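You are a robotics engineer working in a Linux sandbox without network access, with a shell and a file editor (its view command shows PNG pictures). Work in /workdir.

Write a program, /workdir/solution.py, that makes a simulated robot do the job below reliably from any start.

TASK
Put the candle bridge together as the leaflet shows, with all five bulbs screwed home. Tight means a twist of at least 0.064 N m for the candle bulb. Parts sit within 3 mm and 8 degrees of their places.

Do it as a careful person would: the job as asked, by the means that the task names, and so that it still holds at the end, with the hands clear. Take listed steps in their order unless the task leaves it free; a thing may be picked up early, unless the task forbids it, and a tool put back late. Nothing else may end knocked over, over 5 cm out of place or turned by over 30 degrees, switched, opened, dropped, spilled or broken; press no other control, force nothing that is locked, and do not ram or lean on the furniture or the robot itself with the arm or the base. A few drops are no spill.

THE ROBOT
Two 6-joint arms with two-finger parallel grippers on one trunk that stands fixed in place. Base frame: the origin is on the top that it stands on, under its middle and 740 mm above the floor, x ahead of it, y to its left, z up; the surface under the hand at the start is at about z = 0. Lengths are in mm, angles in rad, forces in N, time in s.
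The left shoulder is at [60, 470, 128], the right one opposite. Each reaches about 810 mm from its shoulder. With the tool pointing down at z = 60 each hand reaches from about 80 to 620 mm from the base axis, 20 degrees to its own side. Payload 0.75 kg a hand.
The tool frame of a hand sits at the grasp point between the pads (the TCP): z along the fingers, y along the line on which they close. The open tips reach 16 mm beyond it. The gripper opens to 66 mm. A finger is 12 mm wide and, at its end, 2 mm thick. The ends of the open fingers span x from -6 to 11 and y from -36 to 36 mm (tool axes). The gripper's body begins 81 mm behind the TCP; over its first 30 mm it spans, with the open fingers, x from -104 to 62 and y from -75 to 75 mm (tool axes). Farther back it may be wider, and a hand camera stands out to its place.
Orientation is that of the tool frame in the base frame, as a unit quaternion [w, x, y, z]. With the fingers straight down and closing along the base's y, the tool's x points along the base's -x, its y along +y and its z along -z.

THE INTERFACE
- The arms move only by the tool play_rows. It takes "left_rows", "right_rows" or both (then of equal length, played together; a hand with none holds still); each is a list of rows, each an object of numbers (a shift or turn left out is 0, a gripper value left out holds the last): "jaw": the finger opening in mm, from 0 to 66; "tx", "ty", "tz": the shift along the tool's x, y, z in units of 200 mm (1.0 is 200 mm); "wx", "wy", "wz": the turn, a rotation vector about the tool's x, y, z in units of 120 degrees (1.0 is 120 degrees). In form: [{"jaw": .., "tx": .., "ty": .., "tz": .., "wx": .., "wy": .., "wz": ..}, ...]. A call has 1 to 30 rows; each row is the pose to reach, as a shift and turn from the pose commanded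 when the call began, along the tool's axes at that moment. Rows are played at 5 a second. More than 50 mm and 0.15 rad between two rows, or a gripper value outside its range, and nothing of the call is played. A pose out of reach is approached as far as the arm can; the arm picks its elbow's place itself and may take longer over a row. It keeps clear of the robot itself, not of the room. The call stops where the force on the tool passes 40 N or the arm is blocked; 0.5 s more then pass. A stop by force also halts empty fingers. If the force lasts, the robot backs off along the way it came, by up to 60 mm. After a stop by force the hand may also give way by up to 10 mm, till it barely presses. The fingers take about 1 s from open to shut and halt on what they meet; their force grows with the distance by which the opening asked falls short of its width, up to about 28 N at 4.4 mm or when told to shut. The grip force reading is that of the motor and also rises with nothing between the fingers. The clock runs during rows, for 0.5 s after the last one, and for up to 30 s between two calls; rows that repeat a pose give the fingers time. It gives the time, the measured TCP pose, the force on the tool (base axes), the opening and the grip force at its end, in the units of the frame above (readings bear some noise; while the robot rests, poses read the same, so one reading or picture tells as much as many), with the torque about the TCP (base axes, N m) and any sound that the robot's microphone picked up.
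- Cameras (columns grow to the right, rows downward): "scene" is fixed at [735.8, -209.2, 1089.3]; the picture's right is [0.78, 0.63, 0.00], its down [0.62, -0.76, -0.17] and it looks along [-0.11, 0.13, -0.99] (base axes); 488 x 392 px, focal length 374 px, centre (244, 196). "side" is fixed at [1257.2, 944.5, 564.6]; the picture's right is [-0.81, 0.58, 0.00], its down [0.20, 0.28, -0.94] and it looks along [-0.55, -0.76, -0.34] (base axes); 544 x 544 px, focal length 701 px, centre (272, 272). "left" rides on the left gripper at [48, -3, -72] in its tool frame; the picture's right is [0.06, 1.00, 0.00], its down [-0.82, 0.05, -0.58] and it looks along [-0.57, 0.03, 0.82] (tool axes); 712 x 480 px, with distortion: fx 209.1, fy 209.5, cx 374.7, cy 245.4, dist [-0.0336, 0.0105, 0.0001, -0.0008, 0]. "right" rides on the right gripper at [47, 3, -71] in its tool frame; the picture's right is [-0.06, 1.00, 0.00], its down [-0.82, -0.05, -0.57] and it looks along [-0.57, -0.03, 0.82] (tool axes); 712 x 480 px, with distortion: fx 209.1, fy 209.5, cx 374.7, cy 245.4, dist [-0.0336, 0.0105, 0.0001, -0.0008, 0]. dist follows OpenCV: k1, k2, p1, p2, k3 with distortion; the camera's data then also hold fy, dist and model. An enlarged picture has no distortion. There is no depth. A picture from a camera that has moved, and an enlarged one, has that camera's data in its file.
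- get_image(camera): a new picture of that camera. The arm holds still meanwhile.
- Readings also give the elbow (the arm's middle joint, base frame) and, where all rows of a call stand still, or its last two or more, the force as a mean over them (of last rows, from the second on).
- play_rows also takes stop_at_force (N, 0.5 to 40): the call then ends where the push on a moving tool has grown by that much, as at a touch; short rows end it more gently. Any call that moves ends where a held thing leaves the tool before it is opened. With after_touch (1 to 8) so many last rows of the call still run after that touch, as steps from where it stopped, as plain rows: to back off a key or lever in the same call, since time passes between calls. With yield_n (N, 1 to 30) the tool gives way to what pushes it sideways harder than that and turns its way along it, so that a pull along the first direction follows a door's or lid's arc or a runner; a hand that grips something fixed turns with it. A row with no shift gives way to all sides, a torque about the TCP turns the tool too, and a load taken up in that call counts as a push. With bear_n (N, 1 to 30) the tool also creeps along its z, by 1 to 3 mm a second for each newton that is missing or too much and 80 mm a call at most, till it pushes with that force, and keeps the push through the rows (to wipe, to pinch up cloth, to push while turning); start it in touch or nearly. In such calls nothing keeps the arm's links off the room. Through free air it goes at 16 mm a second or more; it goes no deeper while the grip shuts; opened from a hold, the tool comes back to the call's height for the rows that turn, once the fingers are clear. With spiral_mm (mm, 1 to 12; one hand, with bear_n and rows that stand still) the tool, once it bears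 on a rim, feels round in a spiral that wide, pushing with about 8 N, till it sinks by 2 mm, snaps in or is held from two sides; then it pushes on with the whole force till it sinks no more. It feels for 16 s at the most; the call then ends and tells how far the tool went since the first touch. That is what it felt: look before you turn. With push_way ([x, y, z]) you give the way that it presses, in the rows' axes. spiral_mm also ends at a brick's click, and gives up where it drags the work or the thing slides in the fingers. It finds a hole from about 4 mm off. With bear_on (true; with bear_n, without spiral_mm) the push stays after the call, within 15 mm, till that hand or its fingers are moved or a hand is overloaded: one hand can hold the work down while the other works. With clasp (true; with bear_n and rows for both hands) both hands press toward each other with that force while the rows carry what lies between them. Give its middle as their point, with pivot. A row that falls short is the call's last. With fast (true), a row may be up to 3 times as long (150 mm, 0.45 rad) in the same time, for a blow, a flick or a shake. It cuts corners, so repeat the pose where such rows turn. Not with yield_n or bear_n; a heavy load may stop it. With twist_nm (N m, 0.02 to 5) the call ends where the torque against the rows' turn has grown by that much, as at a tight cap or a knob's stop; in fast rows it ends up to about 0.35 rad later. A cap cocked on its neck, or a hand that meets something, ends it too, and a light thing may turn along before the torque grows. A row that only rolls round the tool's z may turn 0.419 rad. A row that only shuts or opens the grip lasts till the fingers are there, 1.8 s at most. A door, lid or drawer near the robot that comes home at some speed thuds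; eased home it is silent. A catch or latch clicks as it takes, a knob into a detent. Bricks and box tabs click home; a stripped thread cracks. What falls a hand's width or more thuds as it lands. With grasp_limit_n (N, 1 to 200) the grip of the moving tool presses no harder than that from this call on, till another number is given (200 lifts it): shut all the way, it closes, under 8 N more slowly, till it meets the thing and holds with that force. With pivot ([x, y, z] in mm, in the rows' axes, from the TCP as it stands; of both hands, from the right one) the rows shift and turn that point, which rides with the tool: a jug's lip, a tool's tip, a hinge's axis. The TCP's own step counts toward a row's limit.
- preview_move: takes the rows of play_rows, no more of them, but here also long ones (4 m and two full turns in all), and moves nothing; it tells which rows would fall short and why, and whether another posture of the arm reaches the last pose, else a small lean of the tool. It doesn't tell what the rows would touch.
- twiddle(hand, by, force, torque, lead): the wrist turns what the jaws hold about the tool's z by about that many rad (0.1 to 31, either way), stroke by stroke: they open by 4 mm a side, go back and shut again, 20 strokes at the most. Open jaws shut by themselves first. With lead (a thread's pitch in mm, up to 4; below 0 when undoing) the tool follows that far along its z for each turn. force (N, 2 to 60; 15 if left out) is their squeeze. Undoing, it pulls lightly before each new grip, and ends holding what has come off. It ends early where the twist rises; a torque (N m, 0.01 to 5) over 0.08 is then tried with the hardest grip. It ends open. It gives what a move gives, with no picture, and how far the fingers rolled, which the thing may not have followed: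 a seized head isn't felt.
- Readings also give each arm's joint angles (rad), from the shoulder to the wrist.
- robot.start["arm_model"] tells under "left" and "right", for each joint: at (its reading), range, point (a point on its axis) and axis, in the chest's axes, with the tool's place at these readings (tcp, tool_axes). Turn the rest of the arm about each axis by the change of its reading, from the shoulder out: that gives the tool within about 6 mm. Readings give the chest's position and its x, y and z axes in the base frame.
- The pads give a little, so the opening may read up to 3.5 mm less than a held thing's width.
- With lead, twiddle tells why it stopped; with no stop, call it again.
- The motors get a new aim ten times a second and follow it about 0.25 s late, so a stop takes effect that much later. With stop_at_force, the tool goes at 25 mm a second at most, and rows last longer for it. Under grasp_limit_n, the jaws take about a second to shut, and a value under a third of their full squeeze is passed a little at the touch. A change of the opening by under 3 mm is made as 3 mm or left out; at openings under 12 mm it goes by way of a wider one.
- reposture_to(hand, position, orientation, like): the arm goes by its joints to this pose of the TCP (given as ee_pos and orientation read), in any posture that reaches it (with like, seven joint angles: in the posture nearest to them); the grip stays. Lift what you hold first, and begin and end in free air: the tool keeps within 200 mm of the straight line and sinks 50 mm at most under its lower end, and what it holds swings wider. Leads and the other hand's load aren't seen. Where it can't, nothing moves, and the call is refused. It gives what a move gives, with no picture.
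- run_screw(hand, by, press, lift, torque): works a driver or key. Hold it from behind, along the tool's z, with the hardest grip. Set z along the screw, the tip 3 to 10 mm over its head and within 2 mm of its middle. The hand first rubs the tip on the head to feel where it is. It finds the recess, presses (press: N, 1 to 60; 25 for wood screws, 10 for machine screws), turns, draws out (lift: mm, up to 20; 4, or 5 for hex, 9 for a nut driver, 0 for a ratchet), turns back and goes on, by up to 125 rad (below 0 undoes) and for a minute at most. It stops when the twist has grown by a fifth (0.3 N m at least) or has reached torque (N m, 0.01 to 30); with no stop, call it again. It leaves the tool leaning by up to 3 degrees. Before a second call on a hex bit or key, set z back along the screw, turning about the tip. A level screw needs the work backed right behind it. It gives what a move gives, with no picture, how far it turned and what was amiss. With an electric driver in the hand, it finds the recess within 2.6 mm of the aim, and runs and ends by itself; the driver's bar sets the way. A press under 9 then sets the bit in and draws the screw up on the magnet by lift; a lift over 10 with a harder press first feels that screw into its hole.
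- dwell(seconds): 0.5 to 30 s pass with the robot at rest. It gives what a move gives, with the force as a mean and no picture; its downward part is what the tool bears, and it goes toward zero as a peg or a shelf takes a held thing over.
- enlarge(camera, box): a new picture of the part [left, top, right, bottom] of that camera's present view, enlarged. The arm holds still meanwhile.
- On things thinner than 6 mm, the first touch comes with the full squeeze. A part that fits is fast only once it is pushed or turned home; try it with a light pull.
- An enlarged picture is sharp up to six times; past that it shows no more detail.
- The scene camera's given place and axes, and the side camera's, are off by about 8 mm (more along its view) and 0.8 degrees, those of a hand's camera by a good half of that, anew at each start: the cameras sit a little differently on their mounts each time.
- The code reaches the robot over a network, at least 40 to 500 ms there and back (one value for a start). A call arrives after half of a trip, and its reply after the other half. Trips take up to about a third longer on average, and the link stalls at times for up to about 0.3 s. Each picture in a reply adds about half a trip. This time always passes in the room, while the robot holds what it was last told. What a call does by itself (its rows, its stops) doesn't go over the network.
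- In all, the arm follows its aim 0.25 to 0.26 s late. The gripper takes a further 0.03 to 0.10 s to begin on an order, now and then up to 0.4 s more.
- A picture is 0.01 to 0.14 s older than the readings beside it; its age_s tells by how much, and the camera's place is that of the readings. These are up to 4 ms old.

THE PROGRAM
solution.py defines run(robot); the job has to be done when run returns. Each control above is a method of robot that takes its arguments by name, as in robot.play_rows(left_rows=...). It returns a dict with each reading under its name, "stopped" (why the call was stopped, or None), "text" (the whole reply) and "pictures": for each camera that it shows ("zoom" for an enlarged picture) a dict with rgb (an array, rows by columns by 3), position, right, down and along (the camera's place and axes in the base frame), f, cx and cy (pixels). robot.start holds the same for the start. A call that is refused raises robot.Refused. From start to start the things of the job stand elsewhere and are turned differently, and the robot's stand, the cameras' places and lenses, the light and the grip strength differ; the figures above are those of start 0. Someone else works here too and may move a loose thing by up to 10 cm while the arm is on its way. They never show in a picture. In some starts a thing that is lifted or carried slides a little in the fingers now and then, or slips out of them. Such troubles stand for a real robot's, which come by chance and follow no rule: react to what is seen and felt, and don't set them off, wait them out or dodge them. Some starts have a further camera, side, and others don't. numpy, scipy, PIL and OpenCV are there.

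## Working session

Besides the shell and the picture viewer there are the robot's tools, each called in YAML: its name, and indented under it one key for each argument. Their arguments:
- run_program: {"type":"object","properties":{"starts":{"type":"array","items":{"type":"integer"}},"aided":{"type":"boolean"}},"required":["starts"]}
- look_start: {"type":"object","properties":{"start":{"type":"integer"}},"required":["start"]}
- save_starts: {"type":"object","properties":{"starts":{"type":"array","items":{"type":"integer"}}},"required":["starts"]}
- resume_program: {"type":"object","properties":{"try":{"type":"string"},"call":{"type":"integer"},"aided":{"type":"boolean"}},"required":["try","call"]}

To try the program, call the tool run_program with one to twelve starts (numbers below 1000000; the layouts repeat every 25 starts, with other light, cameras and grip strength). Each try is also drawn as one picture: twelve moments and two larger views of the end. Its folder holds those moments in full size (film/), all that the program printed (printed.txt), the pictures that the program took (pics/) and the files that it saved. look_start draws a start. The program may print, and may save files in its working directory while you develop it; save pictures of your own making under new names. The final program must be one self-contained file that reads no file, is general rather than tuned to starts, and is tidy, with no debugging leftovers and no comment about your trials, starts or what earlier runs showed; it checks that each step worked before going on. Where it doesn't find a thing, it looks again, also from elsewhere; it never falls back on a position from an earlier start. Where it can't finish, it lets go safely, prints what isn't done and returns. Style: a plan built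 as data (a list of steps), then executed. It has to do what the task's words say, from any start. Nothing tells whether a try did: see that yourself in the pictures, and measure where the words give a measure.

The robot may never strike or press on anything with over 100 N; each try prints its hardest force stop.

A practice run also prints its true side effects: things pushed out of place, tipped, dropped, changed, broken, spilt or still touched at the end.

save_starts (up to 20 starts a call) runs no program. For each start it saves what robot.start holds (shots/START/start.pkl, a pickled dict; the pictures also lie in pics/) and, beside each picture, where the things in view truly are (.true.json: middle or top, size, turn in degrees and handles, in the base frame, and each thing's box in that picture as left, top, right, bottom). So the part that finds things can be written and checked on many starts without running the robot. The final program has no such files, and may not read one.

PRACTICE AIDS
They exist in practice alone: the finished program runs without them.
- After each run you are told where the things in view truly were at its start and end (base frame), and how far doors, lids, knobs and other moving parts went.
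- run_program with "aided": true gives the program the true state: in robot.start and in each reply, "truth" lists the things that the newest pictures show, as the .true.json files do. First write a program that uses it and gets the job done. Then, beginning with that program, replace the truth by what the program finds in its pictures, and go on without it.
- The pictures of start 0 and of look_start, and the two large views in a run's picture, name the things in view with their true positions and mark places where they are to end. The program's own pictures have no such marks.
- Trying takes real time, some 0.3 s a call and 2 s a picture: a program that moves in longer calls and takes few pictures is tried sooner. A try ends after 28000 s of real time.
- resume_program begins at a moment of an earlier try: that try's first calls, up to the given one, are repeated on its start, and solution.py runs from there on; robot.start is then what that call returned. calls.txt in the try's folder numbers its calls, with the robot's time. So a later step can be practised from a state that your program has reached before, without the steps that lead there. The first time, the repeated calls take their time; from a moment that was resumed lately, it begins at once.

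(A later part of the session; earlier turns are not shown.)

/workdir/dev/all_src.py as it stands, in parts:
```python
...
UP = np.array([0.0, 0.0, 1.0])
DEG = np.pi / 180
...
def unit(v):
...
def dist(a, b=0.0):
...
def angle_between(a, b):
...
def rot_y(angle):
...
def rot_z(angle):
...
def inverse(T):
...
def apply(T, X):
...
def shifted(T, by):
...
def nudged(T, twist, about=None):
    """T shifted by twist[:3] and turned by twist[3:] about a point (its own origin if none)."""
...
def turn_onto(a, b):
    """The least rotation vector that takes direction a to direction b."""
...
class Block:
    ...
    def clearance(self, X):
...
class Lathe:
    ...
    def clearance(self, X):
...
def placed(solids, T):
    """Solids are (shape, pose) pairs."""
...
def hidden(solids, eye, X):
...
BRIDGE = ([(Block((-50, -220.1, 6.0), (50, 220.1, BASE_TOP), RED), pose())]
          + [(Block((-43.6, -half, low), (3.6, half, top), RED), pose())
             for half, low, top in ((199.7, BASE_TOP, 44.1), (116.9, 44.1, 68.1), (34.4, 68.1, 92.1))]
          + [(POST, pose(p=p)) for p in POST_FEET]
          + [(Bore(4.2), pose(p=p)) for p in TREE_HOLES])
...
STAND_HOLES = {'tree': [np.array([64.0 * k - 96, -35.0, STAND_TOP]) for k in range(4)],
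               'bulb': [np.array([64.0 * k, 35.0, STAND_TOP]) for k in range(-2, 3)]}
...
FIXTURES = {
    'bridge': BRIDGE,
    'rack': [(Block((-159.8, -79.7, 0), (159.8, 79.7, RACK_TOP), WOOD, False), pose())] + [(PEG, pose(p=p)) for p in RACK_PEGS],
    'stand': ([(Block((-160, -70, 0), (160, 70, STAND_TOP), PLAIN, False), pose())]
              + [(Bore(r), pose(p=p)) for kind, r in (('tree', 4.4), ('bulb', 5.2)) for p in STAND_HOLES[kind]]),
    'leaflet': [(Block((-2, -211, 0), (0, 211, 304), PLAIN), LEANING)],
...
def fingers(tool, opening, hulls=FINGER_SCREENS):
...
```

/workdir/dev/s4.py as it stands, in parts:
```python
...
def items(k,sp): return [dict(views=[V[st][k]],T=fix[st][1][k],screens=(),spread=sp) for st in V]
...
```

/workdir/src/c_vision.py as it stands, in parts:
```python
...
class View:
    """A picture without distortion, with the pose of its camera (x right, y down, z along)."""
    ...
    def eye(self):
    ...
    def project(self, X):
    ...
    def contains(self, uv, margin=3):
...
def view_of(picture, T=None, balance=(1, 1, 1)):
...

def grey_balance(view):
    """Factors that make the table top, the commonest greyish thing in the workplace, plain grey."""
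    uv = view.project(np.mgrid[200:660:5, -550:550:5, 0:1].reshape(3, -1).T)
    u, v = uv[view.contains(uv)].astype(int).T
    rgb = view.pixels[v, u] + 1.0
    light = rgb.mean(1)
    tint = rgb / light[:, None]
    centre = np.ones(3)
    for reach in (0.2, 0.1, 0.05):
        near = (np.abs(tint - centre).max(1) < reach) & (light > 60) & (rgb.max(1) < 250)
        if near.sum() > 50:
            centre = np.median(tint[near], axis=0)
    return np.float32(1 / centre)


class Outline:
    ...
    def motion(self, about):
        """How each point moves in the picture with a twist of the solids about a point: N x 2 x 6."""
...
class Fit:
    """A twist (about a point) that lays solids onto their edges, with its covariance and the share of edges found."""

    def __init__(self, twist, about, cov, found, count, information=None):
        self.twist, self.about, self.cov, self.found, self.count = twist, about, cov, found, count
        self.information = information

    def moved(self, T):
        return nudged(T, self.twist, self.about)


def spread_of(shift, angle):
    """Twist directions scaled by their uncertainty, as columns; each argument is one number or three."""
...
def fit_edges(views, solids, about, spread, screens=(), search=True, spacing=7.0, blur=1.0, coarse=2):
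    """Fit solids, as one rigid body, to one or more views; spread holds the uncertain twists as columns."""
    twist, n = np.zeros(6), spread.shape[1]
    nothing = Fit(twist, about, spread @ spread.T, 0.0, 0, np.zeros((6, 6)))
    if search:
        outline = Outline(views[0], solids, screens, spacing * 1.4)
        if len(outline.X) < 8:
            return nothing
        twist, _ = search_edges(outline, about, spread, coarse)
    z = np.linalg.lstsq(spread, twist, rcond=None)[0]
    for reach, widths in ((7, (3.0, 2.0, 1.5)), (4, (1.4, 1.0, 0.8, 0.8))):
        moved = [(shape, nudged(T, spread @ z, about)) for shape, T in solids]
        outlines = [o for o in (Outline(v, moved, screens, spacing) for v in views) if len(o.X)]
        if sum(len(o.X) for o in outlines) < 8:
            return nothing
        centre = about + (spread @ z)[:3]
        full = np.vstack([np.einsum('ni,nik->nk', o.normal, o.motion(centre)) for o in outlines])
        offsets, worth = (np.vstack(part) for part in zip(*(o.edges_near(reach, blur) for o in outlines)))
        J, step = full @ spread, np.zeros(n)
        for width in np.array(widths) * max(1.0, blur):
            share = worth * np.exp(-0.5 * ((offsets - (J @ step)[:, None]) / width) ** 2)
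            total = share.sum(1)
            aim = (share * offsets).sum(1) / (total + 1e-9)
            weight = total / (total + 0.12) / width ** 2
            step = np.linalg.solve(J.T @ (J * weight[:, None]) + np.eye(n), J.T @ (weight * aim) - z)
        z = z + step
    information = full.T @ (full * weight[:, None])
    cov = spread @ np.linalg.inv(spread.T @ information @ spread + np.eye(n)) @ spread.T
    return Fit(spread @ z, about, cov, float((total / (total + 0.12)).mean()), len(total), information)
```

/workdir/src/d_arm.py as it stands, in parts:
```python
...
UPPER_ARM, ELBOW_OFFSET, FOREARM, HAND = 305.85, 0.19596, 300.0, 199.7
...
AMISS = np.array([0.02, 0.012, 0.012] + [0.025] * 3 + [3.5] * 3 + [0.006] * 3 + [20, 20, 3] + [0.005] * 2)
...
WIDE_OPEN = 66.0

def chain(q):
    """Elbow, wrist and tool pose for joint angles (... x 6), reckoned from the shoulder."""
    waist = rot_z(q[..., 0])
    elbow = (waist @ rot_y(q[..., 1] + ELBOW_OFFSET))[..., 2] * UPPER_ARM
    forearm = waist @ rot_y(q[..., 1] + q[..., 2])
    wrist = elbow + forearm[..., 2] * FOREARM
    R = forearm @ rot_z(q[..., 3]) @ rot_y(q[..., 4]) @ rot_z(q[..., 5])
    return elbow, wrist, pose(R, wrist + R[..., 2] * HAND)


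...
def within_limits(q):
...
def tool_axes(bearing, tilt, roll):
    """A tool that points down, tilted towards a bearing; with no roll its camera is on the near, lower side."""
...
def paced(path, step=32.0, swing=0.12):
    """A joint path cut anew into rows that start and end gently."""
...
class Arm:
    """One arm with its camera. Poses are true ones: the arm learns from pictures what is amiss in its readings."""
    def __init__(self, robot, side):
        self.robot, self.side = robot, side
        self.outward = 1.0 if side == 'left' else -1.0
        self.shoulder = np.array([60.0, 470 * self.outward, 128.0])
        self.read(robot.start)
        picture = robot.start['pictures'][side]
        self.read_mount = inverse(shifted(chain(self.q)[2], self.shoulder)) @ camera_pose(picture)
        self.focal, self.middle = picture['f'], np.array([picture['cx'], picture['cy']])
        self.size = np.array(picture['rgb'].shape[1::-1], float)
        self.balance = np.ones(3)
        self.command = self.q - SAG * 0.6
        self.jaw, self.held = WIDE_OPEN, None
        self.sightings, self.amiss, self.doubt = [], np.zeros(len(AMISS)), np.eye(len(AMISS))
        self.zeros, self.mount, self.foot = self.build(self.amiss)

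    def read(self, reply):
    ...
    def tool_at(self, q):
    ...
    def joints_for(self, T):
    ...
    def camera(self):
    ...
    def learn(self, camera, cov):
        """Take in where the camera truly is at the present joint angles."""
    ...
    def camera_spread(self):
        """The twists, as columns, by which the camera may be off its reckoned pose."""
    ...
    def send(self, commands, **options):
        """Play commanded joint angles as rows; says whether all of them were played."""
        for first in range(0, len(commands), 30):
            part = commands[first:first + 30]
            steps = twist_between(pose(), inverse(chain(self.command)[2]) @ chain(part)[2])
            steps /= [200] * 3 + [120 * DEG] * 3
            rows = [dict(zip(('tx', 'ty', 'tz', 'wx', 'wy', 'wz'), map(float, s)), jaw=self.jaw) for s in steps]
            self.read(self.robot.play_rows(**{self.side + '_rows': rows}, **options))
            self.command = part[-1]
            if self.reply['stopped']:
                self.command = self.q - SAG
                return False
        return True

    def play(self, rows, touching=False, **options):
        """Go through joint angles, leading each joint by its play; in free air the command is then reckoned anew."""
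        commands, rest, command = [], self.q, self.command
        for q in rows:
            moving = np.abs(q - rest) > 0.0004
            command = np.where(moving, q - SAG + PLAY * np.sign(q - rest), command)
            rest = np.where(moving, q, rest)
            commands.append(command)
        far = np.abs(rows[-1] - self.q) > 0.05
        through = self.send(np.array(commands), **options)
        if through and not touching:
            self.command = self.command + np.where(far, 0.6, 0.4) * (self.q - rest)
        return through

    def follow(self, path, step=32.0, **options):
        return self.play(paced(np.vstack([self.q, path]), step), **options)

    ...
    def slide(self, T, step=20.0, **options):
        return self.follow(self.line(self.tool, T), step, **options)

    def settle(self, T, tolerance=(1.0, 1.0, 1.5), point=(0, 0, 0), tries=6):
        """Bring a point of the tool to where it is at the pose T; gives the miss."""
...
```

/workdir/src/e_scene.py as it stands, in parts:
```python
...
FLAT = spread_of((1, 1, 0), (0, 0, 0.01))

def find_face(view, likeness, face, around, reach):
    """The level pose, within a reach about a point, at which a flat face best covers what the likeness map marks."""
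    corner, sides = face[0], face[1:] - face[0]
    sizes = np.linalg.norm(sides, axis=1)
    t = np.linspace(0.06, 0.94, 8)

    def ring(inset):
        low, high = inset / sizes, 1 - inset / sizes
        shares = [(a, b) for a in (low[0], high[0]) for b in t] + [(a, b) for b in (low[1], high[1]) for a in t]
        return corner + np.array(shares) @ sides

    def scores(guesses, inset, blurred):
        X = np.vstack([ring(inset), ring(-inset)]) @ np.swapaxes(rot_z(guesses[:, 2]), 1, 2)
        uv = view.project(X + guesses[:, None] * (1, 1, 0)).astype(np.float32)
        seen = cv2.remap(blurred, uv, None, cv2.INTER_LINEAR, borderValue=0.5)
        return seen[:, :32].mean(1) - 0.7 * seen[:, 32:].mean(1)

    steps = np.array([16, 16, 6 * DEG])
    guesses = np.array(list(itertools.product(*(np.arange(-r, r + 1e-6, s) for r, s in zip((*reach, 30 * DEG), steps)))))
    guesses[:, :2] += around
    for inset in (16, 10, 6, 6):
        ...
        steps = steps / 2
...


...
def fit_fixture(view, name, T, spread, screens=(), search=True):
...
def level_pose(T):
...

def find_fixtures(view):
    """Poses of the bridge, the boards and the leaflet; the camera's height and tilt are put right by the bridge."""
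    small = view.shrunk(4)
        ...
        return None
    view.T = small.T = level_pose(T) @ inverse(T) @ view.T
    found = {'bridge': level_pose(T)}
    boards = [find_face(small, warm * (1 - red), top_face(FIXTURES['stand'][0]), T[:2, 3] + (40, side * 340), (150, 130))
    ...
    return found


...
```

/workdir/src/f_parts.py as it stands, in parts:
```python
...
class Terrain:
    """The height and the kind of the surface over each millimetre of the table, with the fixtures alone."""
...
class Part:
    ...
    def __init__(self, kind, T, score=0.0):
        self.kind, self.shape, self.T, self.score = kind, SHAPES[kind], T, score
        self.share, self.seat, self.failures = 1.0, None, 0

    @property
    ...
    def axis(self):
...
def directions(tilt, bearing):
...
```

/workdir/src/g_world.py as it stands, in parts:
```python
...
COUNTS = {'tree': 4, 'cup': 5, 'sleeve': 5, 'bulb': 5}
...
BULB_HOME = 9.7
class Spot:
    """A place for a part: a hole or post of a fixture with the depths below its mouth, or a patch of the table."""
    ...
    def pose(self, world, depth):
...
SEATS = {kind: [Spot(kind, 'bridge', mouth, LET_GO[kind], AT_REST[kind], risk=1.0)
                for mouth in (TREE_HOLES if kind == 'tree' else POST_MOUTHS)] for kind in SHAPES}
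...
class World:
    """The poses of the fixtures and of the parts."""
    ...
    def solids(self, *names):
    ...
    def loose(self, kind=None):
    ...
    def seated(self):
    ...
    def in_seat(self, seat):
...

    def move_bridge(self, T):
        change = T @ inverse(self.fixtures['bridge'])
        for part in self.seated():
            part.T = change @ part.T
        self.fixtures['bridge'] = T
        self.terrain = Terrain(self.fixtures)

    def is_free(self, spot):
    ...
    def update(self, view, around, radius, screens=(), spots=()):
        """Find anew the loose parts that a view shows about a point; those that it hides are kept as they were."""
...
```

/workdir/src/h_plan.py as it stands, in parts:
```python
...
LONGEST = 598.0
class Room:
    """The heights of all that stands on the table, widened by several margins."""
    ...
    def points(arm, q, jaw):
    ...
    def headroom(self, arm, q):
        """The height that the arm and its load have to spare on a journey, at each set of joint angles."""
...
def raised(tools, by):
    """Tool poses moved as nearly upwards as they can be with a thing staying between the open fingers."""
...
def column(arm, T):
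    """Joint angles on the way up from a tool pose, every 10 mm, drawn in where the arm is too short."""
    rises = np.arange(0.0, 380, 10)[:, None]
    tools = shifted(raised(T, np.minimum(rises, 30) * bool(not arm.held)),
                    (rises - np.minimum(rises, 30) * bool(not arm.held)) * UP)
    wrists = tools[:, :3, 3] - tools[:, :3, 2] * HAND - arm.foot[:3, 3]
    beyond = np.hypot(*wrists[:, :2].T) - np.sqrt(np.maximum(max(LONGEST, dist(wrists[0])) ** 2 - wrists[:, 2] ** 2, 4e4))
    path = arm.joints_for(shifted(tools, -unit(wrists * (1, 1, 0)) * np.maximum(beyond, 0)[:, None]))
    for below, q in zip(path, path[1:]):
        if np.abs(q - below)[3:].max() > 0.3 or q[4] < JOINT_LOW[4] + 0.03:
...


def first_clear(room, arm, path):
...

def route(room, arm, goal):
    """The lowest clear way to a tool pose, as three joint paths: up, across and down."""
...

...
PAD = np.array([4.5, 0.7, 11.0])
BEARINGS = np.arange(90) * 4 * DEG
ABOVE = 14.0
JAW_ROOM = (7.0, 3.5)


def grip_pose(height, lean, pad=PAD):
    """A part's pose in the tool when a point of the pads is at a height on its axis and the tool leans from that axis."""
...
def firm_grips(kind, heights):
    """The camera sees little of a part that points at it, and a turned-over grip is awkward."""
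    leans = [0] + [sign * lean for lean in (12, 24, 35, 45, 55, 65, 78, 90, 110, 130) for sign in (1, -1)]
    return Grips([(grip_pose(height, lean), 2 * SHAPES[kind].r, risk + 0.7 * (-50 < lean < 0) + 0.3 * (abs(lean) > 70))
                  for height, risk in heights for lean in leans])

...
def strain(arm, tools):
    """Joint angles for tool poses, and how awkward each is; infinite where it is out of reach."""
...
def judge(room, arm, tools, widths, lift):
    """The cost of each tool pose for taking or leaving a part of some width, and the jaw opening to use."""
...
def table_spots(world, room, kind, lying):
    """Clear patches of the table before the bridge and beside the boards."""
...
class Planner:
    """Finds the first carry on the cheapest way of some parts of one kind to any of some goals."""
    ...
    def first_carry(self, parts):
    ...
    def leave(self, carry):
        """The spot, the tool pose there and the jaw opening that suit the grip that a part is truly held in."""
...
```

```bash
cd /workdir; python3 - <<'E'
s=open('src/c_vision.py').read()
s=s.replace('''def grey_balance(view):
    """Factors that make the table top, the commonest greyish thing in the workplace, plain grey."""
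    uv = view.project(np.mgrid[200:660:5, -550:550:5, 0:1].reshape(3, -1).T)
''','''def grey_balance(view, screens=()):
    """Factors that make the table top, the commonest greyish thing in the workplace, plain grey."""
    X = np.mgrid[200:660:5, -550:550:5, 0:1].reshape(3, -1).T + 0.5
    uv = view.project(X[~hidden(screens, view.eye, X)])
''')
s=s.replace('''    """A twist (about a point) that lays solids onto their edges, with its covariance and the share of edges found."""

    def __init__(self, twist, about, cov, found, count, information=None):
        self.twist, self.about, self.cov, self.found, self.count = twist, about, cov, found, count
        self.information = information
''','''    """A twist (about a point) that lays solids onto their edges, with its covariance.

    Of count edge points in sight, a share was found; least is that share for the worst-supported direction."""

    def __init__(self, twist, about, cov, count=0, found=0.0, least=0.0):
        self.twist, self.about, self.cov, self.count, self.found, self.least = twist, about, cov, count, found, least
''')
s=s.replace("nothing = Fit(twist, about, spread @ spread.T, 0.0, 0, np.zeros((6, 6)))","nothing = Fit(twist, about, spread @ spread.T)")
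s=s.replace('''    information = full.T @ (full * weight[:, None])
    cov = spread @ np.linalg.inv(spread.T @ information @ spread + np.eye(n)) @ spread.T
    return Fit(spread @ z, about, cov, float((total / (total + 0.12)).mean()), len(total), information)
''','''    found, information = total / (total + 0.12), J.T @ (J * weight[:, None]) + np.eye(n)
    least = np.linalg.eigvals(np.linalg.solve(J.T @ J / width ** 2 + np.eye(n), information)).real.min()
    return Fit(spread @ z, about, spread @ np.linalg.solve(information, spread.T), len(found), found.mean(), least)
''')
s=s.replace('''        full = np.vstack([np.einsum('ni,nik->nk', o.normal, o.motion(centre)) for o in outlines])
''','''        J = np.vstack([np.einsum('ni,nik->nk', o.normal, o.motion(centre)) for o in outlines]) @ spread
''').replace("        J, step = full @ spread, np.zeros(n)\n","        step = np.zeros(n)\n")
open('src/c_vision.py','w').write(s)

s=open('src/d_arm.py').read()
s=s.replace('''def chain(q):''','''class Mishap(Exception):
    """Something did not go as planned."""


def chain(q):''')
s=s.replace('''"""Play commanded joint angles as rows; says whether all of them were played."""''','''"""Play commanded joint angles as rows."""''')
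s=s.replace('''                return False
        return True
''','''                raise Mishap(f"the {self.side} arm was stopped: {self.reply['stopped']}")
''')
s=s.replace('''        through = self.send(np.array(commands), **options)
        if through and not touching:
            self.command = self.command + np.where(far, 0.6, 0.4) * (self.q - rest)
        return through
''','''        self.send(np.array(commands), **options)
        if not touching:
            self.command = self.command + np.where(far, 0.6, 0.4) * (self.q - rest)
''')
s=s.replace("return self.play(paced","self.play(paced").replace("return self.follow(","self.follow(")
open('src/d_arm.py','w').write(s)

s=open('src/e_scene.py').read()
s=s.replace('''def find_fixtures(view):
    """Poses of the bridge, the boards and the leaflet; the camera's height and tilt are put right by the bridge."""''','''def find_fixtures(view, level_camera):
    """Poses of the bridge, the boards and the leaflet; the camera's height and tilt can be put right by the bridge."""''')
s=s.replace('''    view.T = small.T = level_pose(T) @ inverse(T) @ view.T
''','''    if level_camera:
        view.T = small.T = level_pose(T) @ inverse(T) @ view.T
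    else:
        T = fit_fixture(view, 'bridge', level_pose(T), FLAT * 3)[0]
''')
s=s.replace('''def find_face(''','''def scene_mosaic(robot, T, zoom=4):
    """The scene camera's view, with enlarged tiles wherever it shows the workplace."""
    picture = robot.get_image(camera='scene')['pictures']['scene']
    view, tile = view_of(picture, T), np.array(picture['rgb'].shape[1::-1])
    uv = view.project(np.mgrid[180:760:25, -620:620:25, 0:61:60].reshape(3, -1).T)
    pixels = cv2.resize(picture['rgb'], None, fx=zoom, fy=zoom, interpolation=cv2.INTER_CUBIC)
    for corner in np.unique((uv[view.contains(uv, 0)] * zoom // tile).astype(int), axis=0) * tile:
        (left, top), (right, bottom) = corner, corner + tile
        box = [int(x // zoom) for x in (left, top, right, bottom)]
        pixels[top:bottom, left:right] = robot.enlarge(camera='scene', box=box)['pictures']['zoom']['rgb']
    return View(pixels, view.f * zoom, (view.middle + 0.5) * zoom - 0.5, view.T, grey_balance(view))


def find_face(''')
open('src/e_scene.py','w').write(s)

s=open('src/f_parts.py').read()
s=s.replace("self.share, self.seat, self.failures = 1.0, None, 0","self.share, self.seat, self.failures = 1.0, None, 0\n        self.exact = self.checked = self.tight = False")
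open('src/f_parts.py','w').write(s)

s=open('src/h_plan.py').read()
s=s.replace('''    rises = np.arange(0.0, 380, 10)[:, None]
    tools = shifted(raised(T, np.minimum(rises, 30) * bool(not arm.held)),
                    (rises - np.minimum(rises, 30) * bool(not arm.held)) * UP)
    wrists = tools[:, :3, 3] - tools[:, :3, 2] * HAND - arm.foot[:3, 3]
    beyond = np.hypot(*wrists[:, :2].T) - np.sqrt(np.maximum(max(LONGEST, dist(wrists[0])) ** 2 - wrists[:, 2] ** 2, 4e4))
''','''    rises = np.arange(0.0, 380, 10)[:, None]
    slanting = np.minimum(rises, 0 if arm.held else 30)
    tools = shifted(raised(T, slanting), (rises - slanting) * UP)
    wrists = tools[:, :3, 3] - tools[:, :3, 2] * HAND - arm.foot[:3, 3]
    longest = np.clip(dist(wrists[0]), LONGEST, LONGEST + 3)
    beyond = np.hypot(*wrists[:, :2].T) - np.sqrt(np.maximum(longest ** 2 - wrists[:, 2] ** 2, 200 ** 2))
''')
s=s.replace('''def route(room''','''def clear_above(room, arm, T, least=0):
    path = column(arm, T)
    return arm.tool_at(path[max(least, first_clear(room, arm, path))])


def route(room''')
s=s.replace("risk + 0.7 * (-50 < lean < 0) + 0.3 * (abs(lean) > 70))\n                  for","risk + np.interp(lean, *LEAN_RISKS))\n                  for")
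s=s.replace('''    """The camera sees little of a part that points at it, and a turned-over grip is awkward."""\n''','')
s=s.replace("JAW_ROOM = (7.0, 3.5)\n","""JAW_ROOM = (7.0, 3.5)
# The camera sees little of a part that points at it, and little of the bridge from under a level hand.
LEAN_RISKS = ((-78, -65, -55, -45, -12, 0, 55, 65, 78, 90, 110), (0.3, 0.1, 0.2, 0.7, 0.7, 0, 0, 0.2, 1.0, 2.0, 0.6))
""")
s+='''

def carried_along(tool, old, new):
    """A tool pose moved with a part, without following the part's turn about its own axis."""
    return nudged(tool, np.r_[new[:3, 3] - old[:3, 3], turn_onto(old[:3, 2], new[:3, 2])], old[:3, 3])


def viewpoint(room, arm, at, solids, aside=0.0, distance=210.0):
    """A clear tool pose from which the camera sees a point between the fingers, from a bearing beside the arm's own."""
    bearing = np.arctan2(*(at - arm.shoulder)[1::-1])
    swing, tilt, roll = np.mgrid[-60:61:30, 0:61:15, -150:151:50].reshape(3, -1) * DEG
    R = tool_axes(bearing + swing, tilt, roll)
    sight = R @ unit((-0.35, 0, 1))
    tools = pose(R, at - distance * sight - R @ arm.mount[:3, 3])
    q, cost = strain(arm, tools)
    cost += 3 * np.linalg.norm(sight - directions(152 * DEG, bearing + aside), axis=1) + 0.1 * np.abs(q - arm.q).sum(1)
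    cost[room.headroom(arm, q) < 0] = np.inf
    order = [k for k in np.argsort(cost)[:30] if cost[k] < np.inf]
    return next((tools[k] for k in order if not hidden(solids, at - distance * sight[k], at[None])[0]), None)


SCREW_GRIPS = np.array([grip_pose(18, 0, np.array([0, 0.7, 11]))] + [grip_pose(18.5, lean) for lean in (15, 25, 35, 45, 55, 65)])
SCREW_JAW = 32.0


def longest_stroke(room, arms, T):
    """The arm, the grip and the bearings of the longest clockwise turn that a hand can give a bulb."""
    strokes = []
    for arm, (g, grip) in itertools.product(arms, enumerate(SCREW_GRIPS)):
        tools = T @ pose(rot_z(-BEARINGS)) @ inverse(grip)
        q, cost = strain(arm, tools)
        cost[cost < np.inf] += room.cost(arm, q[cost < np.inf], SCREW_JAW) * 3
        linked = (np.maximum(cost, np.roll(cost, -1)) < 3) & (np.abs(q - np.roll(q, -1, 0)).max(1) < 0.2)
        for first in np.nonzero(linked & ~np.roll(linked, 1))[0]:
            arc = np.argmin(np.roll(linked, -first)) * BEARINGS[1]
            strokes.append((arc * (1.5 if g == 0 else 1 - 0.03 * g), arm, grip, -BEARINGS[first], arc))
    return max(strokes, key=lambda stroke: stroke[0])[1:] if strokes else None
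'''
open('src/h_plan.py','w').write(s)
E
cat > src/i_job.py <<'E'


# ---------------------------------------------------------------- the skills

SQUEEZE, GENTLE_SQUEEZE, SCREW_SQUEEZE = 16, 9, 22
PITCH = 1.8
NEAR = 35.0
# Views of the bridge from which an arm learns its errors: a place in the bridge's frame, then tilt, roll and swing.
LESSONS = (((-20, 150, 230), 10, 0, 0), ((0, 110, 230), 25, 70, 0), ((-10, 60, 240), 35, 150, 0),
           ((10, 180, 200), 20, -80, -50), ((-40, 120, 220), 35, -20, 45), ((0, 100, 220), 15, -150, 0),
           ((-20, 200, 170), 45, 0, -20))
FAR_CORNERS = ((330, 0), (620, 0), (380, -540), (620, -540), (380, 540), (620, 540))
SEARCH_PLACES = ((480, 250), (360, 150), (610, 130), (360, 340), (540, 370), (680, 280), (450, 520), (640, 500),
                 (360, 20), (580, 10), (220, 330))
PROBES = ((0, 0), (0, 0), (0.8, 0), (-0.8, 0), (0, 0.8), (0, -0.8))


def reaching(arm, p, tilt=0, roll=0, swing=0):
    bearing = np.arctan2(p[1] - arm.shoulder[1], p[0] - arm.shoulder[0])
    return pose(tool_axes(bearing + swing * arm.outward * DEG, tilt * DEG, roll * DEG), p)


def parking(arm):
    return reaching(arm, (260, 660 * arm.outward, 290))


def apart(A, B):
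    """How far apart two level poses put the ends of a long fixture."""
    return max(dist(apply(A, end)[:2], apply(B, end)[:2]) for end in ((0, 200, 0), (0, -200, 0)))


class Job:
    """Looking, carrying and screwing, with what is known so far."""

    def __init__(self, robot):
        self.robot, self.arms = robot, [Arm(robot, side) for side in ('left', 'right')]
        self.world = self.scene_pose = None
        self.parked, self.stale = set(), False

    # ------------------------------------------------------------ moving

    def go(self, arm, T, without=()):
        """Bring a hand to a pose along a clear way, with the other one parked."""
        for other in self.arms:
            if other is not arm:
                self.park(other)
        self.travel(arm, T, without)

    def travel(self, arm, T, without=()):
        legs = route(Room(self.world, without), arm, T)
        if not legs:
            raise Mishap(f'no clear way for the {arm.side} arm')
        self.parked.discard(arm)
        arm.play(np.vstack([paced(leg, step) for leg, step in zip(legs, (22, 32, 18)) if len(leg) > 1]))

    def park(self, arm):
        if arm not in self.parked:
            if self.world:
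                self.travel(arm, parking(arm))
            else:
                arm.follow(arm.joints_for(parking(arm))[None])
            self.parked.add(arm)

    def hover(self, arm, tool):
        self.go(arm, clear_above(Room(self.world), arm, shifted(tool, -65 * tool[:3, 2]), 3))

    def recover(self):
        """After a mishap: notice what has left a hand, and let go of anything that is not being carried."""
        for arm in self.arms:
            if arm.held and arm.grip(0, SQUEEZE) < arm.held.width - 6:
                arm.held, self.stale = None, True
            if not arm.held and arm.jaw == 0:
                arm.grip(arm.opening + 10)
        if self.stale:
            self.survey()

    # ------------------------------------------------------------ looking

    def survey(self):
        """Find the fixtures and the loose parts with the scene camera."""
        for arm in self.arms:
            self.park(arm)
        view = scene_mosaic(self.robot, self.scene_pose)
        fixtures = find_fixtures(view, self.world is None)
        if not fixtures:
            raise Mishap('the bridge is not in sight')
        if self.world:
            self.world.adopt({name: T for name, T in fixtures.items() if apart(T, self.world.fixtures[name]) > 4})
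        else:
            self.world, self.scene_pose = World(fixtures), view.T
        for name in ('rack', 'stand'):
            self.world.update(view, fixtures[name][:3, 3] - (40, 0, 0), 250)
        for x, y in FAR_CORNERS:
            around = np.array([x, y, 0.0])
            if self.world.short_of() or any(dist(part.centre, around) < 150 for part in self.world.loose()):
                self.world.update(view, around, 170)
        self.stale = False

    def search(self, kind):
        """Look about with the hands' cameras until a loose part of a kind is found."""
        for arm in self.arms if kind in STAND_HOLES else self.arms[::-1]:
            for x, y in SEARCH_PLACES:
                at = np.array([x, y * arm.outward, 10.0])
                if self.look_from_afar(arm, at):
                    self.world.update(arm.look(1.6, at), at, 120, self.in_the_way(arm))
                if self.world.loose(kind):
                    return

    def look_from_afar(self, arm, at, aside=0.0):
        arm.jaw = WIDE_OPEN
        T = viewpoint(Room(self.world), arm, at, self.world.solids('bridge', 'leaflet'), aside)
        if T is not None:
            self.go(arm, T)
        return T is not None

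    @staticmethod
    def in_the_way(arm):
        held = [(arm.held.part.shape, arm.tool @ arm.held.grip)] if arm.held else []
        return fingers(arm.tool, arm.opening) + held

    def fit_bridge(self, arm, view, about, spread):
        """The bridge's pose as one picture shows it."""
        T = self.world.fixtures['bridge']
        screens = self.in_the_way(arm) + self.world.solids('leaflet')
        parts = [part.solid for part in self.world.parts if clearance(self.world.solids('bridge')[:1], part.centre) < 160]
        for search in (True, False):
            change = T @ inverse(self.world.fixtures['bridge'])
            fit = fit_edges([view], placed(BRIDGE, T), about, spread, screens + placed(parts, change), search)
            T = fit.moved(T)
        return T, fit

    def calibrate(self, arm):
        """Learn what is amiss in an arm's readings from views of the bridge."""
        arm.forget()
        for place, tilt, roll, swing in LESSONS:
            bridge, arm.jaw = self.world.fixtures['bridge'], WIDE_OPEN
            T = reaching(arm, apply(bridge, np.multiply(place, (1, arm.outward, 1))), tilt, roll, swing)
            self.go(arm, shifted(clear_above(Room(self.world), arm, shifted(T, -15 * UP)), 15 * UP))
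            view = arm.look(1.6)
            if not arm.sightings:
                known = self.world.solids(*FIXTURES) + self.in_the_way(arm)
                view.balance = arm.balance = grey_balance(view, known)
            seen, fit = self.fit_bridge(arm, view, view.eye.copy(), arm.camera_spread() * 1.5 + spread_of(0.5, 0.002))
            if fit.found > 0.5 and fit.count > 250:
                arm.learn(bridge @ inverse(seen) @ view.T, fit.cov)
        if len(arm.sightings) < 5:
            self.stale = True
            raise Mishap(f'the {arm.side} camera did not find the bridge')

    def find_bridge(self, arm, view, at):
        """The bridge's pose about a point of it; what is known of the bridge follows if it has moved."""
        for shift, angle in ((1.5, 0.006), (8.0, 0.03)):
            T, fit = self.fit_bridge(arm, view, at, spread_of((shift, shift, 1.0), (0.004, 0.004, angle)))
            if fit.found > 0.45 and fit.least > 0.25:
                if fit.count > 250 and apart(T, self.world.fixtures['bridge']) > 1.5:
                    self.world.adopt({'bridge': level_pose(T)})
                return T
        self.stale = True
        raise Mishap('the bridge is not where it was')

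    def fit_part(self, view, shape, T, spread, screens):
        centre = apply(T, shape.centre)
        fit = fit_edges([view.around(centre, shape.radius + 12, 0.15)], [(shape, T)], centre, spread, screens, blur=1.2)
        return fit.moved(T), fit

    def pinpoint(self, arm, view, part):
        """Fit a loose part to its edges; says whether they are there."""
        others = [other.solid for other in self.world.parts if other is not part and dist(other.centre, part.centre) < 90]
        screens = self.in_the_way(arm) + others + self.world.solids('bridge', 'rack', 'stand')
        spread = spread_of((1.5, 1.5, 1.2), 0.04) if part.exact else spread_of((2.5, 2.5, 2.0), 0.09)
        T, fit = self.fit_part(view, part.shape, part.T, spread, screens)
        part.exact = fit.found > 0.42
        if part.exact:
            part.T = T
        return part.exact

    def check_grip(self, arm, view, screens=()):
        """See how the part lies in the hand."""
        carry, R = arm.held, np.kron(np.eye(2), arm.tool[:3, :3])
        for scale in (1.0, 3.0):
            spread = R @ spread_of((1.5 * scale, 0.7, 1.5 * scale), (0.03, 0.08 * scale, 0.03))
            T, fit = self.fit_part(view, carry.part.shape, arm.tool @ carry.grip, spread,
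                                   fingers(arm.tool, arm.opening) + list(screens))
            if fit.found > 0.42:
                carry.grip = inverse(arm.tool) @ T
                return True
        return False

    def check_seats(self, arm, view, bridge, parts):
        """Compare seated parts with their places: those that are seen amiss count as loose again."""
        for part in parts:
            others = [other.solid for other in self.world.parts if other is not part and dist(other.centre, part.centre) < 130]
            due = bridge @ inverse(self.world.fixtures['bridge']) @ part.T
            screens = self.in_the_way(arm) + others + placed(BRIDGE, bridge)
            T, fit = self.fit_part(view, part.shape, due, spread_of((0.8, 0.8, 1.2), 0.025), screens)
            if fit.count >= 25:
                part.checked = fit.found > 0.4 and dist(T[:3, 3], due[:3, 3]) < 2.8 and angle_between(T[:3, 2], UP) < 7 * DEG
                part.doubts = 0 if part.checked else part.doubts + 1

    def inspect(self, kinds):
        """Look at every seated part of some kinds that has not been seen in its place."""
        for aside, part in itertools.product((0.0, 1.6, -1.6, 3.1), self.world.seated()):
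            if part.kind in kinds and not part.checked:
                at = part.centre + (0.6 * part.shape.r + 5) * directions(np.pi / 2, np.pi + aside)
                arm = self.arms[int(part.centre[1] < 0)]
                if self.look_from_afar(arm, at, aside):
                    view = arm.look(1.8, part.centre)
                    self.check_seats(arm, view, self.find_bridge(arm, view, part.centre),
                                     [other for other in self.world.seated() if other.kind in kinds and not other.checked])
        for part in self.world.seated():
            if part.kind in kinds and not part.checked and part.doubts >= 2:
                self.world.parts.remove(part)
                self.stale = True

    # ------------------------------------------------------------ carrying

    def follow_part(self, carry, part):
        """Move a planned grip along with a part that was seen anew; says whether it still serves."""
        planned, T = carry.tool @ carry.grip, part.T
        if part.kind == 'sleeve' and T[:3, 2] @ planned[:3, 2] < 0:
            T = T @ pose(rot_y(np.pi), (0, 0, part.shape.top))
        if dist(T[:3, 3], planned[:3, 3]) > 12 or angle_between(T[:3, 2], planned[:3, 2]) > 10 * DEG:
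            return False
        tools = np.array([nudged(carried_along(carry.tool, planned, T), np.r_[0, 0, 0, T[:3, 2] * a], T[:3, 3])
                          for a in np.array([0, 2, -2, 4, -4, 8, -8]) * DEG])
        cost, jaws = judge(Room(self.world, [part]), carry.arm, tools, carry.width, 12.0)
        k = np.argmin(cost + 0.01 * np.arange(len(tools)))
        carry.part, carry.tool, carry.jaw = part, tools[k], jaws[k]
        return cost[k] < np.inf

    def take(self, carry):
        """Look at a part from afar and from near, grip it and lift it; leaves it be if it lies otherwise than planned."""
        arm, part = carry.arm, carry.part
        arm.jaw = WIDE_OPEN
        self.hover(arm, carry.tool)
        view, was = arm.look(2, part.centre), part.centre
        if not (part.exact and self.pinpoint(arm, view, part)):
            self.world.update(view, was, 70, self.in_the_way(arm))
            part = min(self.world.loose(part.kind), key=lambda other: dist(other.centre, was), default=None)
            if not part or dist(part.centre, was) > 25:
                self.stale = True
                raise Mishap(f'a {carry.part.kind} is not where it was')
            self.pinpoint(arm, view, part)
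        part.failures += 0.3
        if not self.follow_part(carry, part):
            return
        arm.jaw = float(carry.jaw)
        self.go(arm, clear_for_looking(arm, carry.tool))
        if not (self.pinpoint(arm, arm.look(3, part.centre), part) and self.follow_part(carry, part)):
            part.failures += 0.7
            return
        arm.jaw = float(carry.jaw)
        arm.settle(raised(carry.tool, 12), (1.2, 1.2, 3), PAD, 3)
        arm.settle(carry.tool, (1.0, 1.0, 1.2), PAD, 4)
        part.failures, part.exact = part.failures + 2, False
        opening = arm.grip(0, GENTLE_SQUEEZE if carry.width > 40 else SQUEEZE)
        if not -5 < opening - carry.width < 1.5:
            raise Mishap(f'the grip on a {part.kind} reads {opening} mm')
        carry.grip, arm.held = inverse(arm.tool) @ carry.tool @ carry.grip, carry
        self.world.parts.remove(part)
        arm.follow(column(arm, arm.tool)[1:4], 9)
        self.check_grip(arm, arm.look(2.5, apply(arm.tool @ carry.grip, part.shape.centre)))

    def put(self, arm, planner):
        """Bring the held part to its spot, or to the best one that its true grip allows."""
        choice = planner.leave(arm.held)
        if not choice:
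            choice = self.any_rest(arm)
        spot, tool, jaw = choice
        (self.insert if spot.fixture else self.set_down)(arm, spot, tool, jaw, planner.room)
        if not arm.held and spot in planner.goals and spot.fixture:
            self.world.parts[-1].seat = spot if spot in SEATS[spot.kind] else None

    def any_rest(self, arm):
        """A pose in which the hand can let go of its part just over the table, however the part lies in it."""
        room, carry = Room(self.world), arm.held
        spot = min(table_spots(self.world, room, carry.part.kind, True), key=lambda spot: dist(spot.mouth, arm.shoulder))
        tool = reaching(arm, spot.mouth * (1, 1, 0))
        tool[2, 3] = max(18, 1 - apply(tool @ carry.grip, carry.part.shape.corners)[:, 2].min())
        T = tool @ carry.grip
        return Spot(carry.part.kind, None, T[:3, 3], axis=T[:3, 2]), tool, min(carry.width + 20, WIDE_OPEN)

    def let_go(self, arm, jaw, T):
        part, arm.held = arm.held.part, None
        part.T, part.failures, part.exact = T, 0, False
        self.world.parts.append(part)
        arm.grip(jaw)
        return part

    def set_down(self, arm, spot, tool, jaw, room):
        carry, T = arm.held, spot.pose(self.world, 0)
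        self.go(arm, shifted(tool, 20 * UP))
        self.check_grip(arm, arm.look(2.5, apply(arm.tool @ carry.grip, carry.part.shape.centre)))
        tool = carried_along(tool, tool @ carry.grip, T)
        tool[2, 3] += max(0, 2 - Room.points(arm, arm.joints_for(tool)[None], jaw)[0, :, 2].min())
        arm.settle(shifted(tool, 4 * UP), (3, 3, 1), PAD, 3)
        arm.slide(shifted(tool, -0.5 * UP), 4, touching=True)
        self.let_go(arm, jaw, T)
        arm.follow(column(arm, arm.tool)[1:4], 9)

    def insert(self, arm, spot, tool, jaw, room):
        """Line the held part up over a hole or post, feel it in, lower it and let go."""
        carry, kind = arm.held, spot.kind
        mouth = spot.pose(self.world, 0)[:3, 3]

        def look():
            view = arm.look(1.8, (mouth + apply(arm.tool, PAD)) / 2)
            if not self.check_grip(arm, view, self.world.solids('bridge')):
                raise Mishap(f'the {kind} is not seen in the hand')
            return view

        def at_depth(depth):
            return carried_along(tool, tool @ carry.grip, pose(p=mouth - depth * UP))

        self.hover(arm, at_depth(-ABOVE))
        mouth = apply(self.find_bridge(arm, look(), mouth), spot.mouth)
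        self.go(arm, at_depth(-ABOVE))
        for probe in PROBES:
            mouth = apply(self.find_bridge(arm, look(), mouth), spot.mouth) + (*probe, 0)
            if judge(room, arm, at_depth(min(spot.let_go, 7))[None], carry.width - 4, 10.0)[0][0] == np.inf:
                return
            arm.settle(at_depth(-3), (0.5, 0.5, 1.3), carry.grip[:3, 3], 10)
            arm.slide(at_depth(7 if kind != 'bulb' else 6), 4, touching=True)
            look()
            if mouth[2] - (arm.tool @ carry.grip)[2, 3] > 2.7:
                break
            arm.slide(at_depth(-10), 8)
        else:
            raise Mishap(f'the {kind} does not go in')
        if kind != 'bulb':
            depths = np.linspace(spot.let_go, spot.at_rest if kind == 'tree' else spot.at_rest - 5, 8)
            way = arm.joints_for(np.array([at_depth(depth) for depth in depths]))
            roomy = (room.cost(arm, way, jaw) < 0.5) & within_limits(way)
            arm.slide(at_depth(depths[max(np.argmin(np.r_[roomy, False]) - 1, 0)]), 8, touching=True)
        part = self.let_go(arm, jaw, spot.pose(self.world, spot.at_rest))
        self.back_off(arm, part, spot)

    def back_off(self, arm, part, spot):
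        """Lift the open hand off a part and see whether it sits in its spot."""
        arm.follow(column(arm, arm.tool)[1:6], 14)
        view = arm.look(1.8, part.centre)
        part.checked, part.doubts = False, 0
        try:
            self.check_seats(arm, view, self.find_bridge(arm, view, part.centre), [part])
        except Mishap:
            self.stale = False

    def plan_carry(self, seat):
        """The next carry towards filling a seat, with its planner: a part for it, or one that is in the way."""
        world, parts = self.world, self.world.loose(seat.kind)
        planner = Planner(world, self.arms, seat.kind, [seat])
        carry = planner.first_carry(parts) if world.is_free(seat) else None
        marks = [part.centre for part in parts] + [seat.pose(world, 0)[:3, 3]]
        gaps = {other: min(dist(other.centre, mark) or np.inf for mark in marks) for other in world.loose()}
        for other in [] if carry else sorted(gaps, key=gaps.get)[:4]:
            if gaps[other] < 120 and Planner(world, self.arms, seat.kind, [seat], [other]).first_carry(parts):
                planner = Planner(world, self.arms, other.kind)
                carry = planner.first_carry([other])
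                if carry:
                    break
        return carry, planner

    def fill(self, seat):
        """One move towards filling a seat; says whether it is filled."""
        holder = next((arm for arm in self.arms if arm.held), None)
        if holder:
            self.put(holder, holder.held.planner)
        elif not self.world.in_seat(seat):
            if not self.world.loose(seat.kind):
                self.survey()
            if not self.world.loose(seat.kind):
                self.search(seat.kind)
            carry, planner = self.plan_carry(seat)
            if not carry:
                for part in self.world.loose(seat.kind):
                    self.look_closer(part)
                raise Mishap(f'no {seat.kind} can be taken')
            carry.planner = planner
            self.take(carry)
        return bool(self.world.in_seat(seat))

    def look_closer(self, part):
        arm, was = self.arms[int(part.centre[1] < 0)], part.centre
        part.failures += 1
        if self.look_from_afar(arm, was + 8 * UP, part.failures * 1.3):
            view = arm.look(2, was)
            for found in self.world.update(view, was, 70, self.in_the_way(arm)):
                self.pinpoint(arm, view, found)

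    # ------------------------------------------------------------ screwing

    def bulb_depth(self, arm, bulb):
        """The mouth of a bulb's socket, and how deep the bulb is in it."""
        view = arm.look(1.8, bulb.T[:3, 3])
        bridge = self.find_bridge(arm, view, bulb.T[:3, 3])
        mouth = apply(bridge, bulb.seat.mouth)
        T = bridge @ inverse(self.world.fixtures['bridge']) @ bulb.T
        T, fit = self.fit_part(view, bulb.shape, T, spread_of((0.3, 0.3, 1.5), 0.02),
                               self.in_the_way(arm) + placed(BRIDGE, bridge))
        if fit.found < 0.35:
            self.world.parts.remove(bulb)
            self.stale = True
            raise Mishap('a bulb is not in its socket')
        depth = mouth[2] - T[2, 3]
        bulb.T = bulb.seat.pose(self.world, depth)
        return mouth, depth

    def screw(self, seat):
        """Turn a bulb clockwise, stroke by stroke, until it has stopped sinking and the pads have slipped round it."""
        bulb = self.world.in_seat(seat)
        stroke = longest_stroke(Room(self.world, [bulb]), self.arms, seat.pose(self.world, BULB_HOME))
        if not stroke:
            raise Mishap('no hand can turn the bulb')
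        arm, grip, start, arc = stroke
        start += np.arctan2(self.world.fixtures['bridge'][1, 0], self.world.fixtures['bridge'][0, 0])

        def tools(turns, depths):
            return pose(rot_z(start - turns), mouth - np.multiply.outer(depths, UP)) @ inverse(grip)

        mouth, arm.jaw = seat.pose(self.world, 0)[:3, 3], SCREW_JAW
        self.go(arm, raised(tools(0.0, 0.0), NEAR))
        mouth, depth = self.bulb_depth(arm, bulb)
        turned, history = 0.0, []
        while turned < 45:
            arm.settle(tools(0.0, depth), (1.5, 1.5, 2), PAD, 2)
            mouth, depth = self.bulb_depth(arm, bulb)
            earlier = [(turned - then, depth - was) for then, was in history if turned - then > 2.8]
            if earlier and depth > BULB_HOME - 1.2 and earlier[-1][1] < 0.35 * earlier[-1][0] * PITCH / (2 * np.pi):
                bulb.tight = True
                break
            history.append((turned, depth))
            turns = np.linspace(0, min(arc, max(BULB_HOME - depth, 0) * 2 * np.pi / PITCH + 2.9), 40)
            arm.settle(tools(0.0, depth), (0.7, 0.7, 1.2), grip[:3, 3], 4)
            if abs(arm.grip(0, SCREW_SQUEEZE) - 16.5) > 3:
                raise Mishap('the fingers missed the bulb')
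            depths = np.minimum(depth + turns * PITCH / (2 * np.pi), max(depth, BULB_HOME))
            arm.play(paced(arm.joints_for(tools(turns, depths + 0.7))), touching=True)
            turned += turns[-1]
            arm.grip(SCREW_JAW)
            depth = depths[-1]
            arm.play(paced(arm.joints_for(tools(turns[::-1], np.full(len(turns), depth)))))
        arm.follow(column(arm, arm.tool)[1:6], 14)
        if not bulb.tight:
            raise Mishap('the bulb does not go home')
E
cat > src/j_run.py <<'E'


# ---------------------------------------------------------------- the plan

def make_plan(world):
    """The leaflet's steps; within each, the places that are hardest to reach come first."""
    order = {'tree': sorted(SEATS['tree'], key=lambda seat: abs(seat.pose(world, 0)[1, 3])),
             'cup': SEATS['cup'][::-1], 'sleeve': SEATS['sleeve'][::-1], 'bulb': SEATS['bulb']}
    plan = [('calibrate', 0), ('calibrate', 1)]
    for kind in ('tree', 'cup', 'sleeve', 'bulb'):
        for seat in order[kind]:
            plan += [('fill', seat)] + [('screw', seat)] * (kind == 'bulb')
        plan.append(('inspect', (kind,)))
    return plan


def run(robot):
    job = Job(robot)
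    job.survey()
    for action, what in make_plan(job.world):
        for _ in range(16):
            try:
                job.recover()
                if action == 'calibrate':
                    job.calibrate(job.arms[what])
                    break
                if action == 'fill' and job.fill(what):
                    break
                if action == 'screw':
                    job.screw(what)
                    break
                if action == 'inspect':
                    job.inspect(what)
                    break
            except Mishap as mishap:
                print(mishap)
        else:
            print('not done:', action)
            break
    for arm in job.arms:
        job.park(arm)
E
python3 - <<'E'
s=open('/workdir/src/g_world.py').read()
s=s.replace('''    def move_bridge(self, T):
        change = T @ inverse(self.fixtures['bridge'])
        for part in self.seated():
            part.T = change @ part.T
        self.fixtures['bridge'] = T
        self.terrain = Terrain(self.fixtures)
''','''    def short_of(self):
        return [kind for kind, count in COUNTS.items() if sum(part.kind == kind for part in self.parts) < count]

    def adopt(self, fixtures):
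        """Take in new poses of fixtures; the seated parts ride with the bridge."""
        back = inverse(self.fixtures['bridge'])
        self.fixtures.update(fixtures)
        for part in self.seated():
            part.T = self.fixtures['bridge'] @ back @ part.T
        self.terrain = Terrain(self.fixtures)
''')
open('/workdir/src/g_world.py','w').write(s)
s=open('/workdir/src/d_arm.py').read()
s=s.replace('''        self.sightings, self.amiss, self.doubt = [], np.zeros(len(AMISS)), np.eye(len(AMISS))
''','''        self.forget()

    def forget(self):
        self.sightings, self.amiss, self.doubt = [], np.zeros(len(AMISS)), np.eye(len(AMISS))
''')
open('/workdir/src/d_arm.py','w').write(s)
s=open('/workdir/src/f_parts.py').read()
s=s.replace("self.share, self.seat, self.failures = 1.0, None, 0","self.share, self.seat, self.failures, self.doubts = 1.0, None, 0, 0")
open('/workdir/src/f_parts.py','w').write(s)
s=open('/workdir/src/i_job.py').read()
s=s.replace("self.go(arm, clear_for_looking(arm, carry.tool))","self.go(arm, arm.tool_at(column(arm, carry.tool)[4]))")
open('/workdir/src/i_job.py','w').write(s)
E
```

```text
(no output)
```

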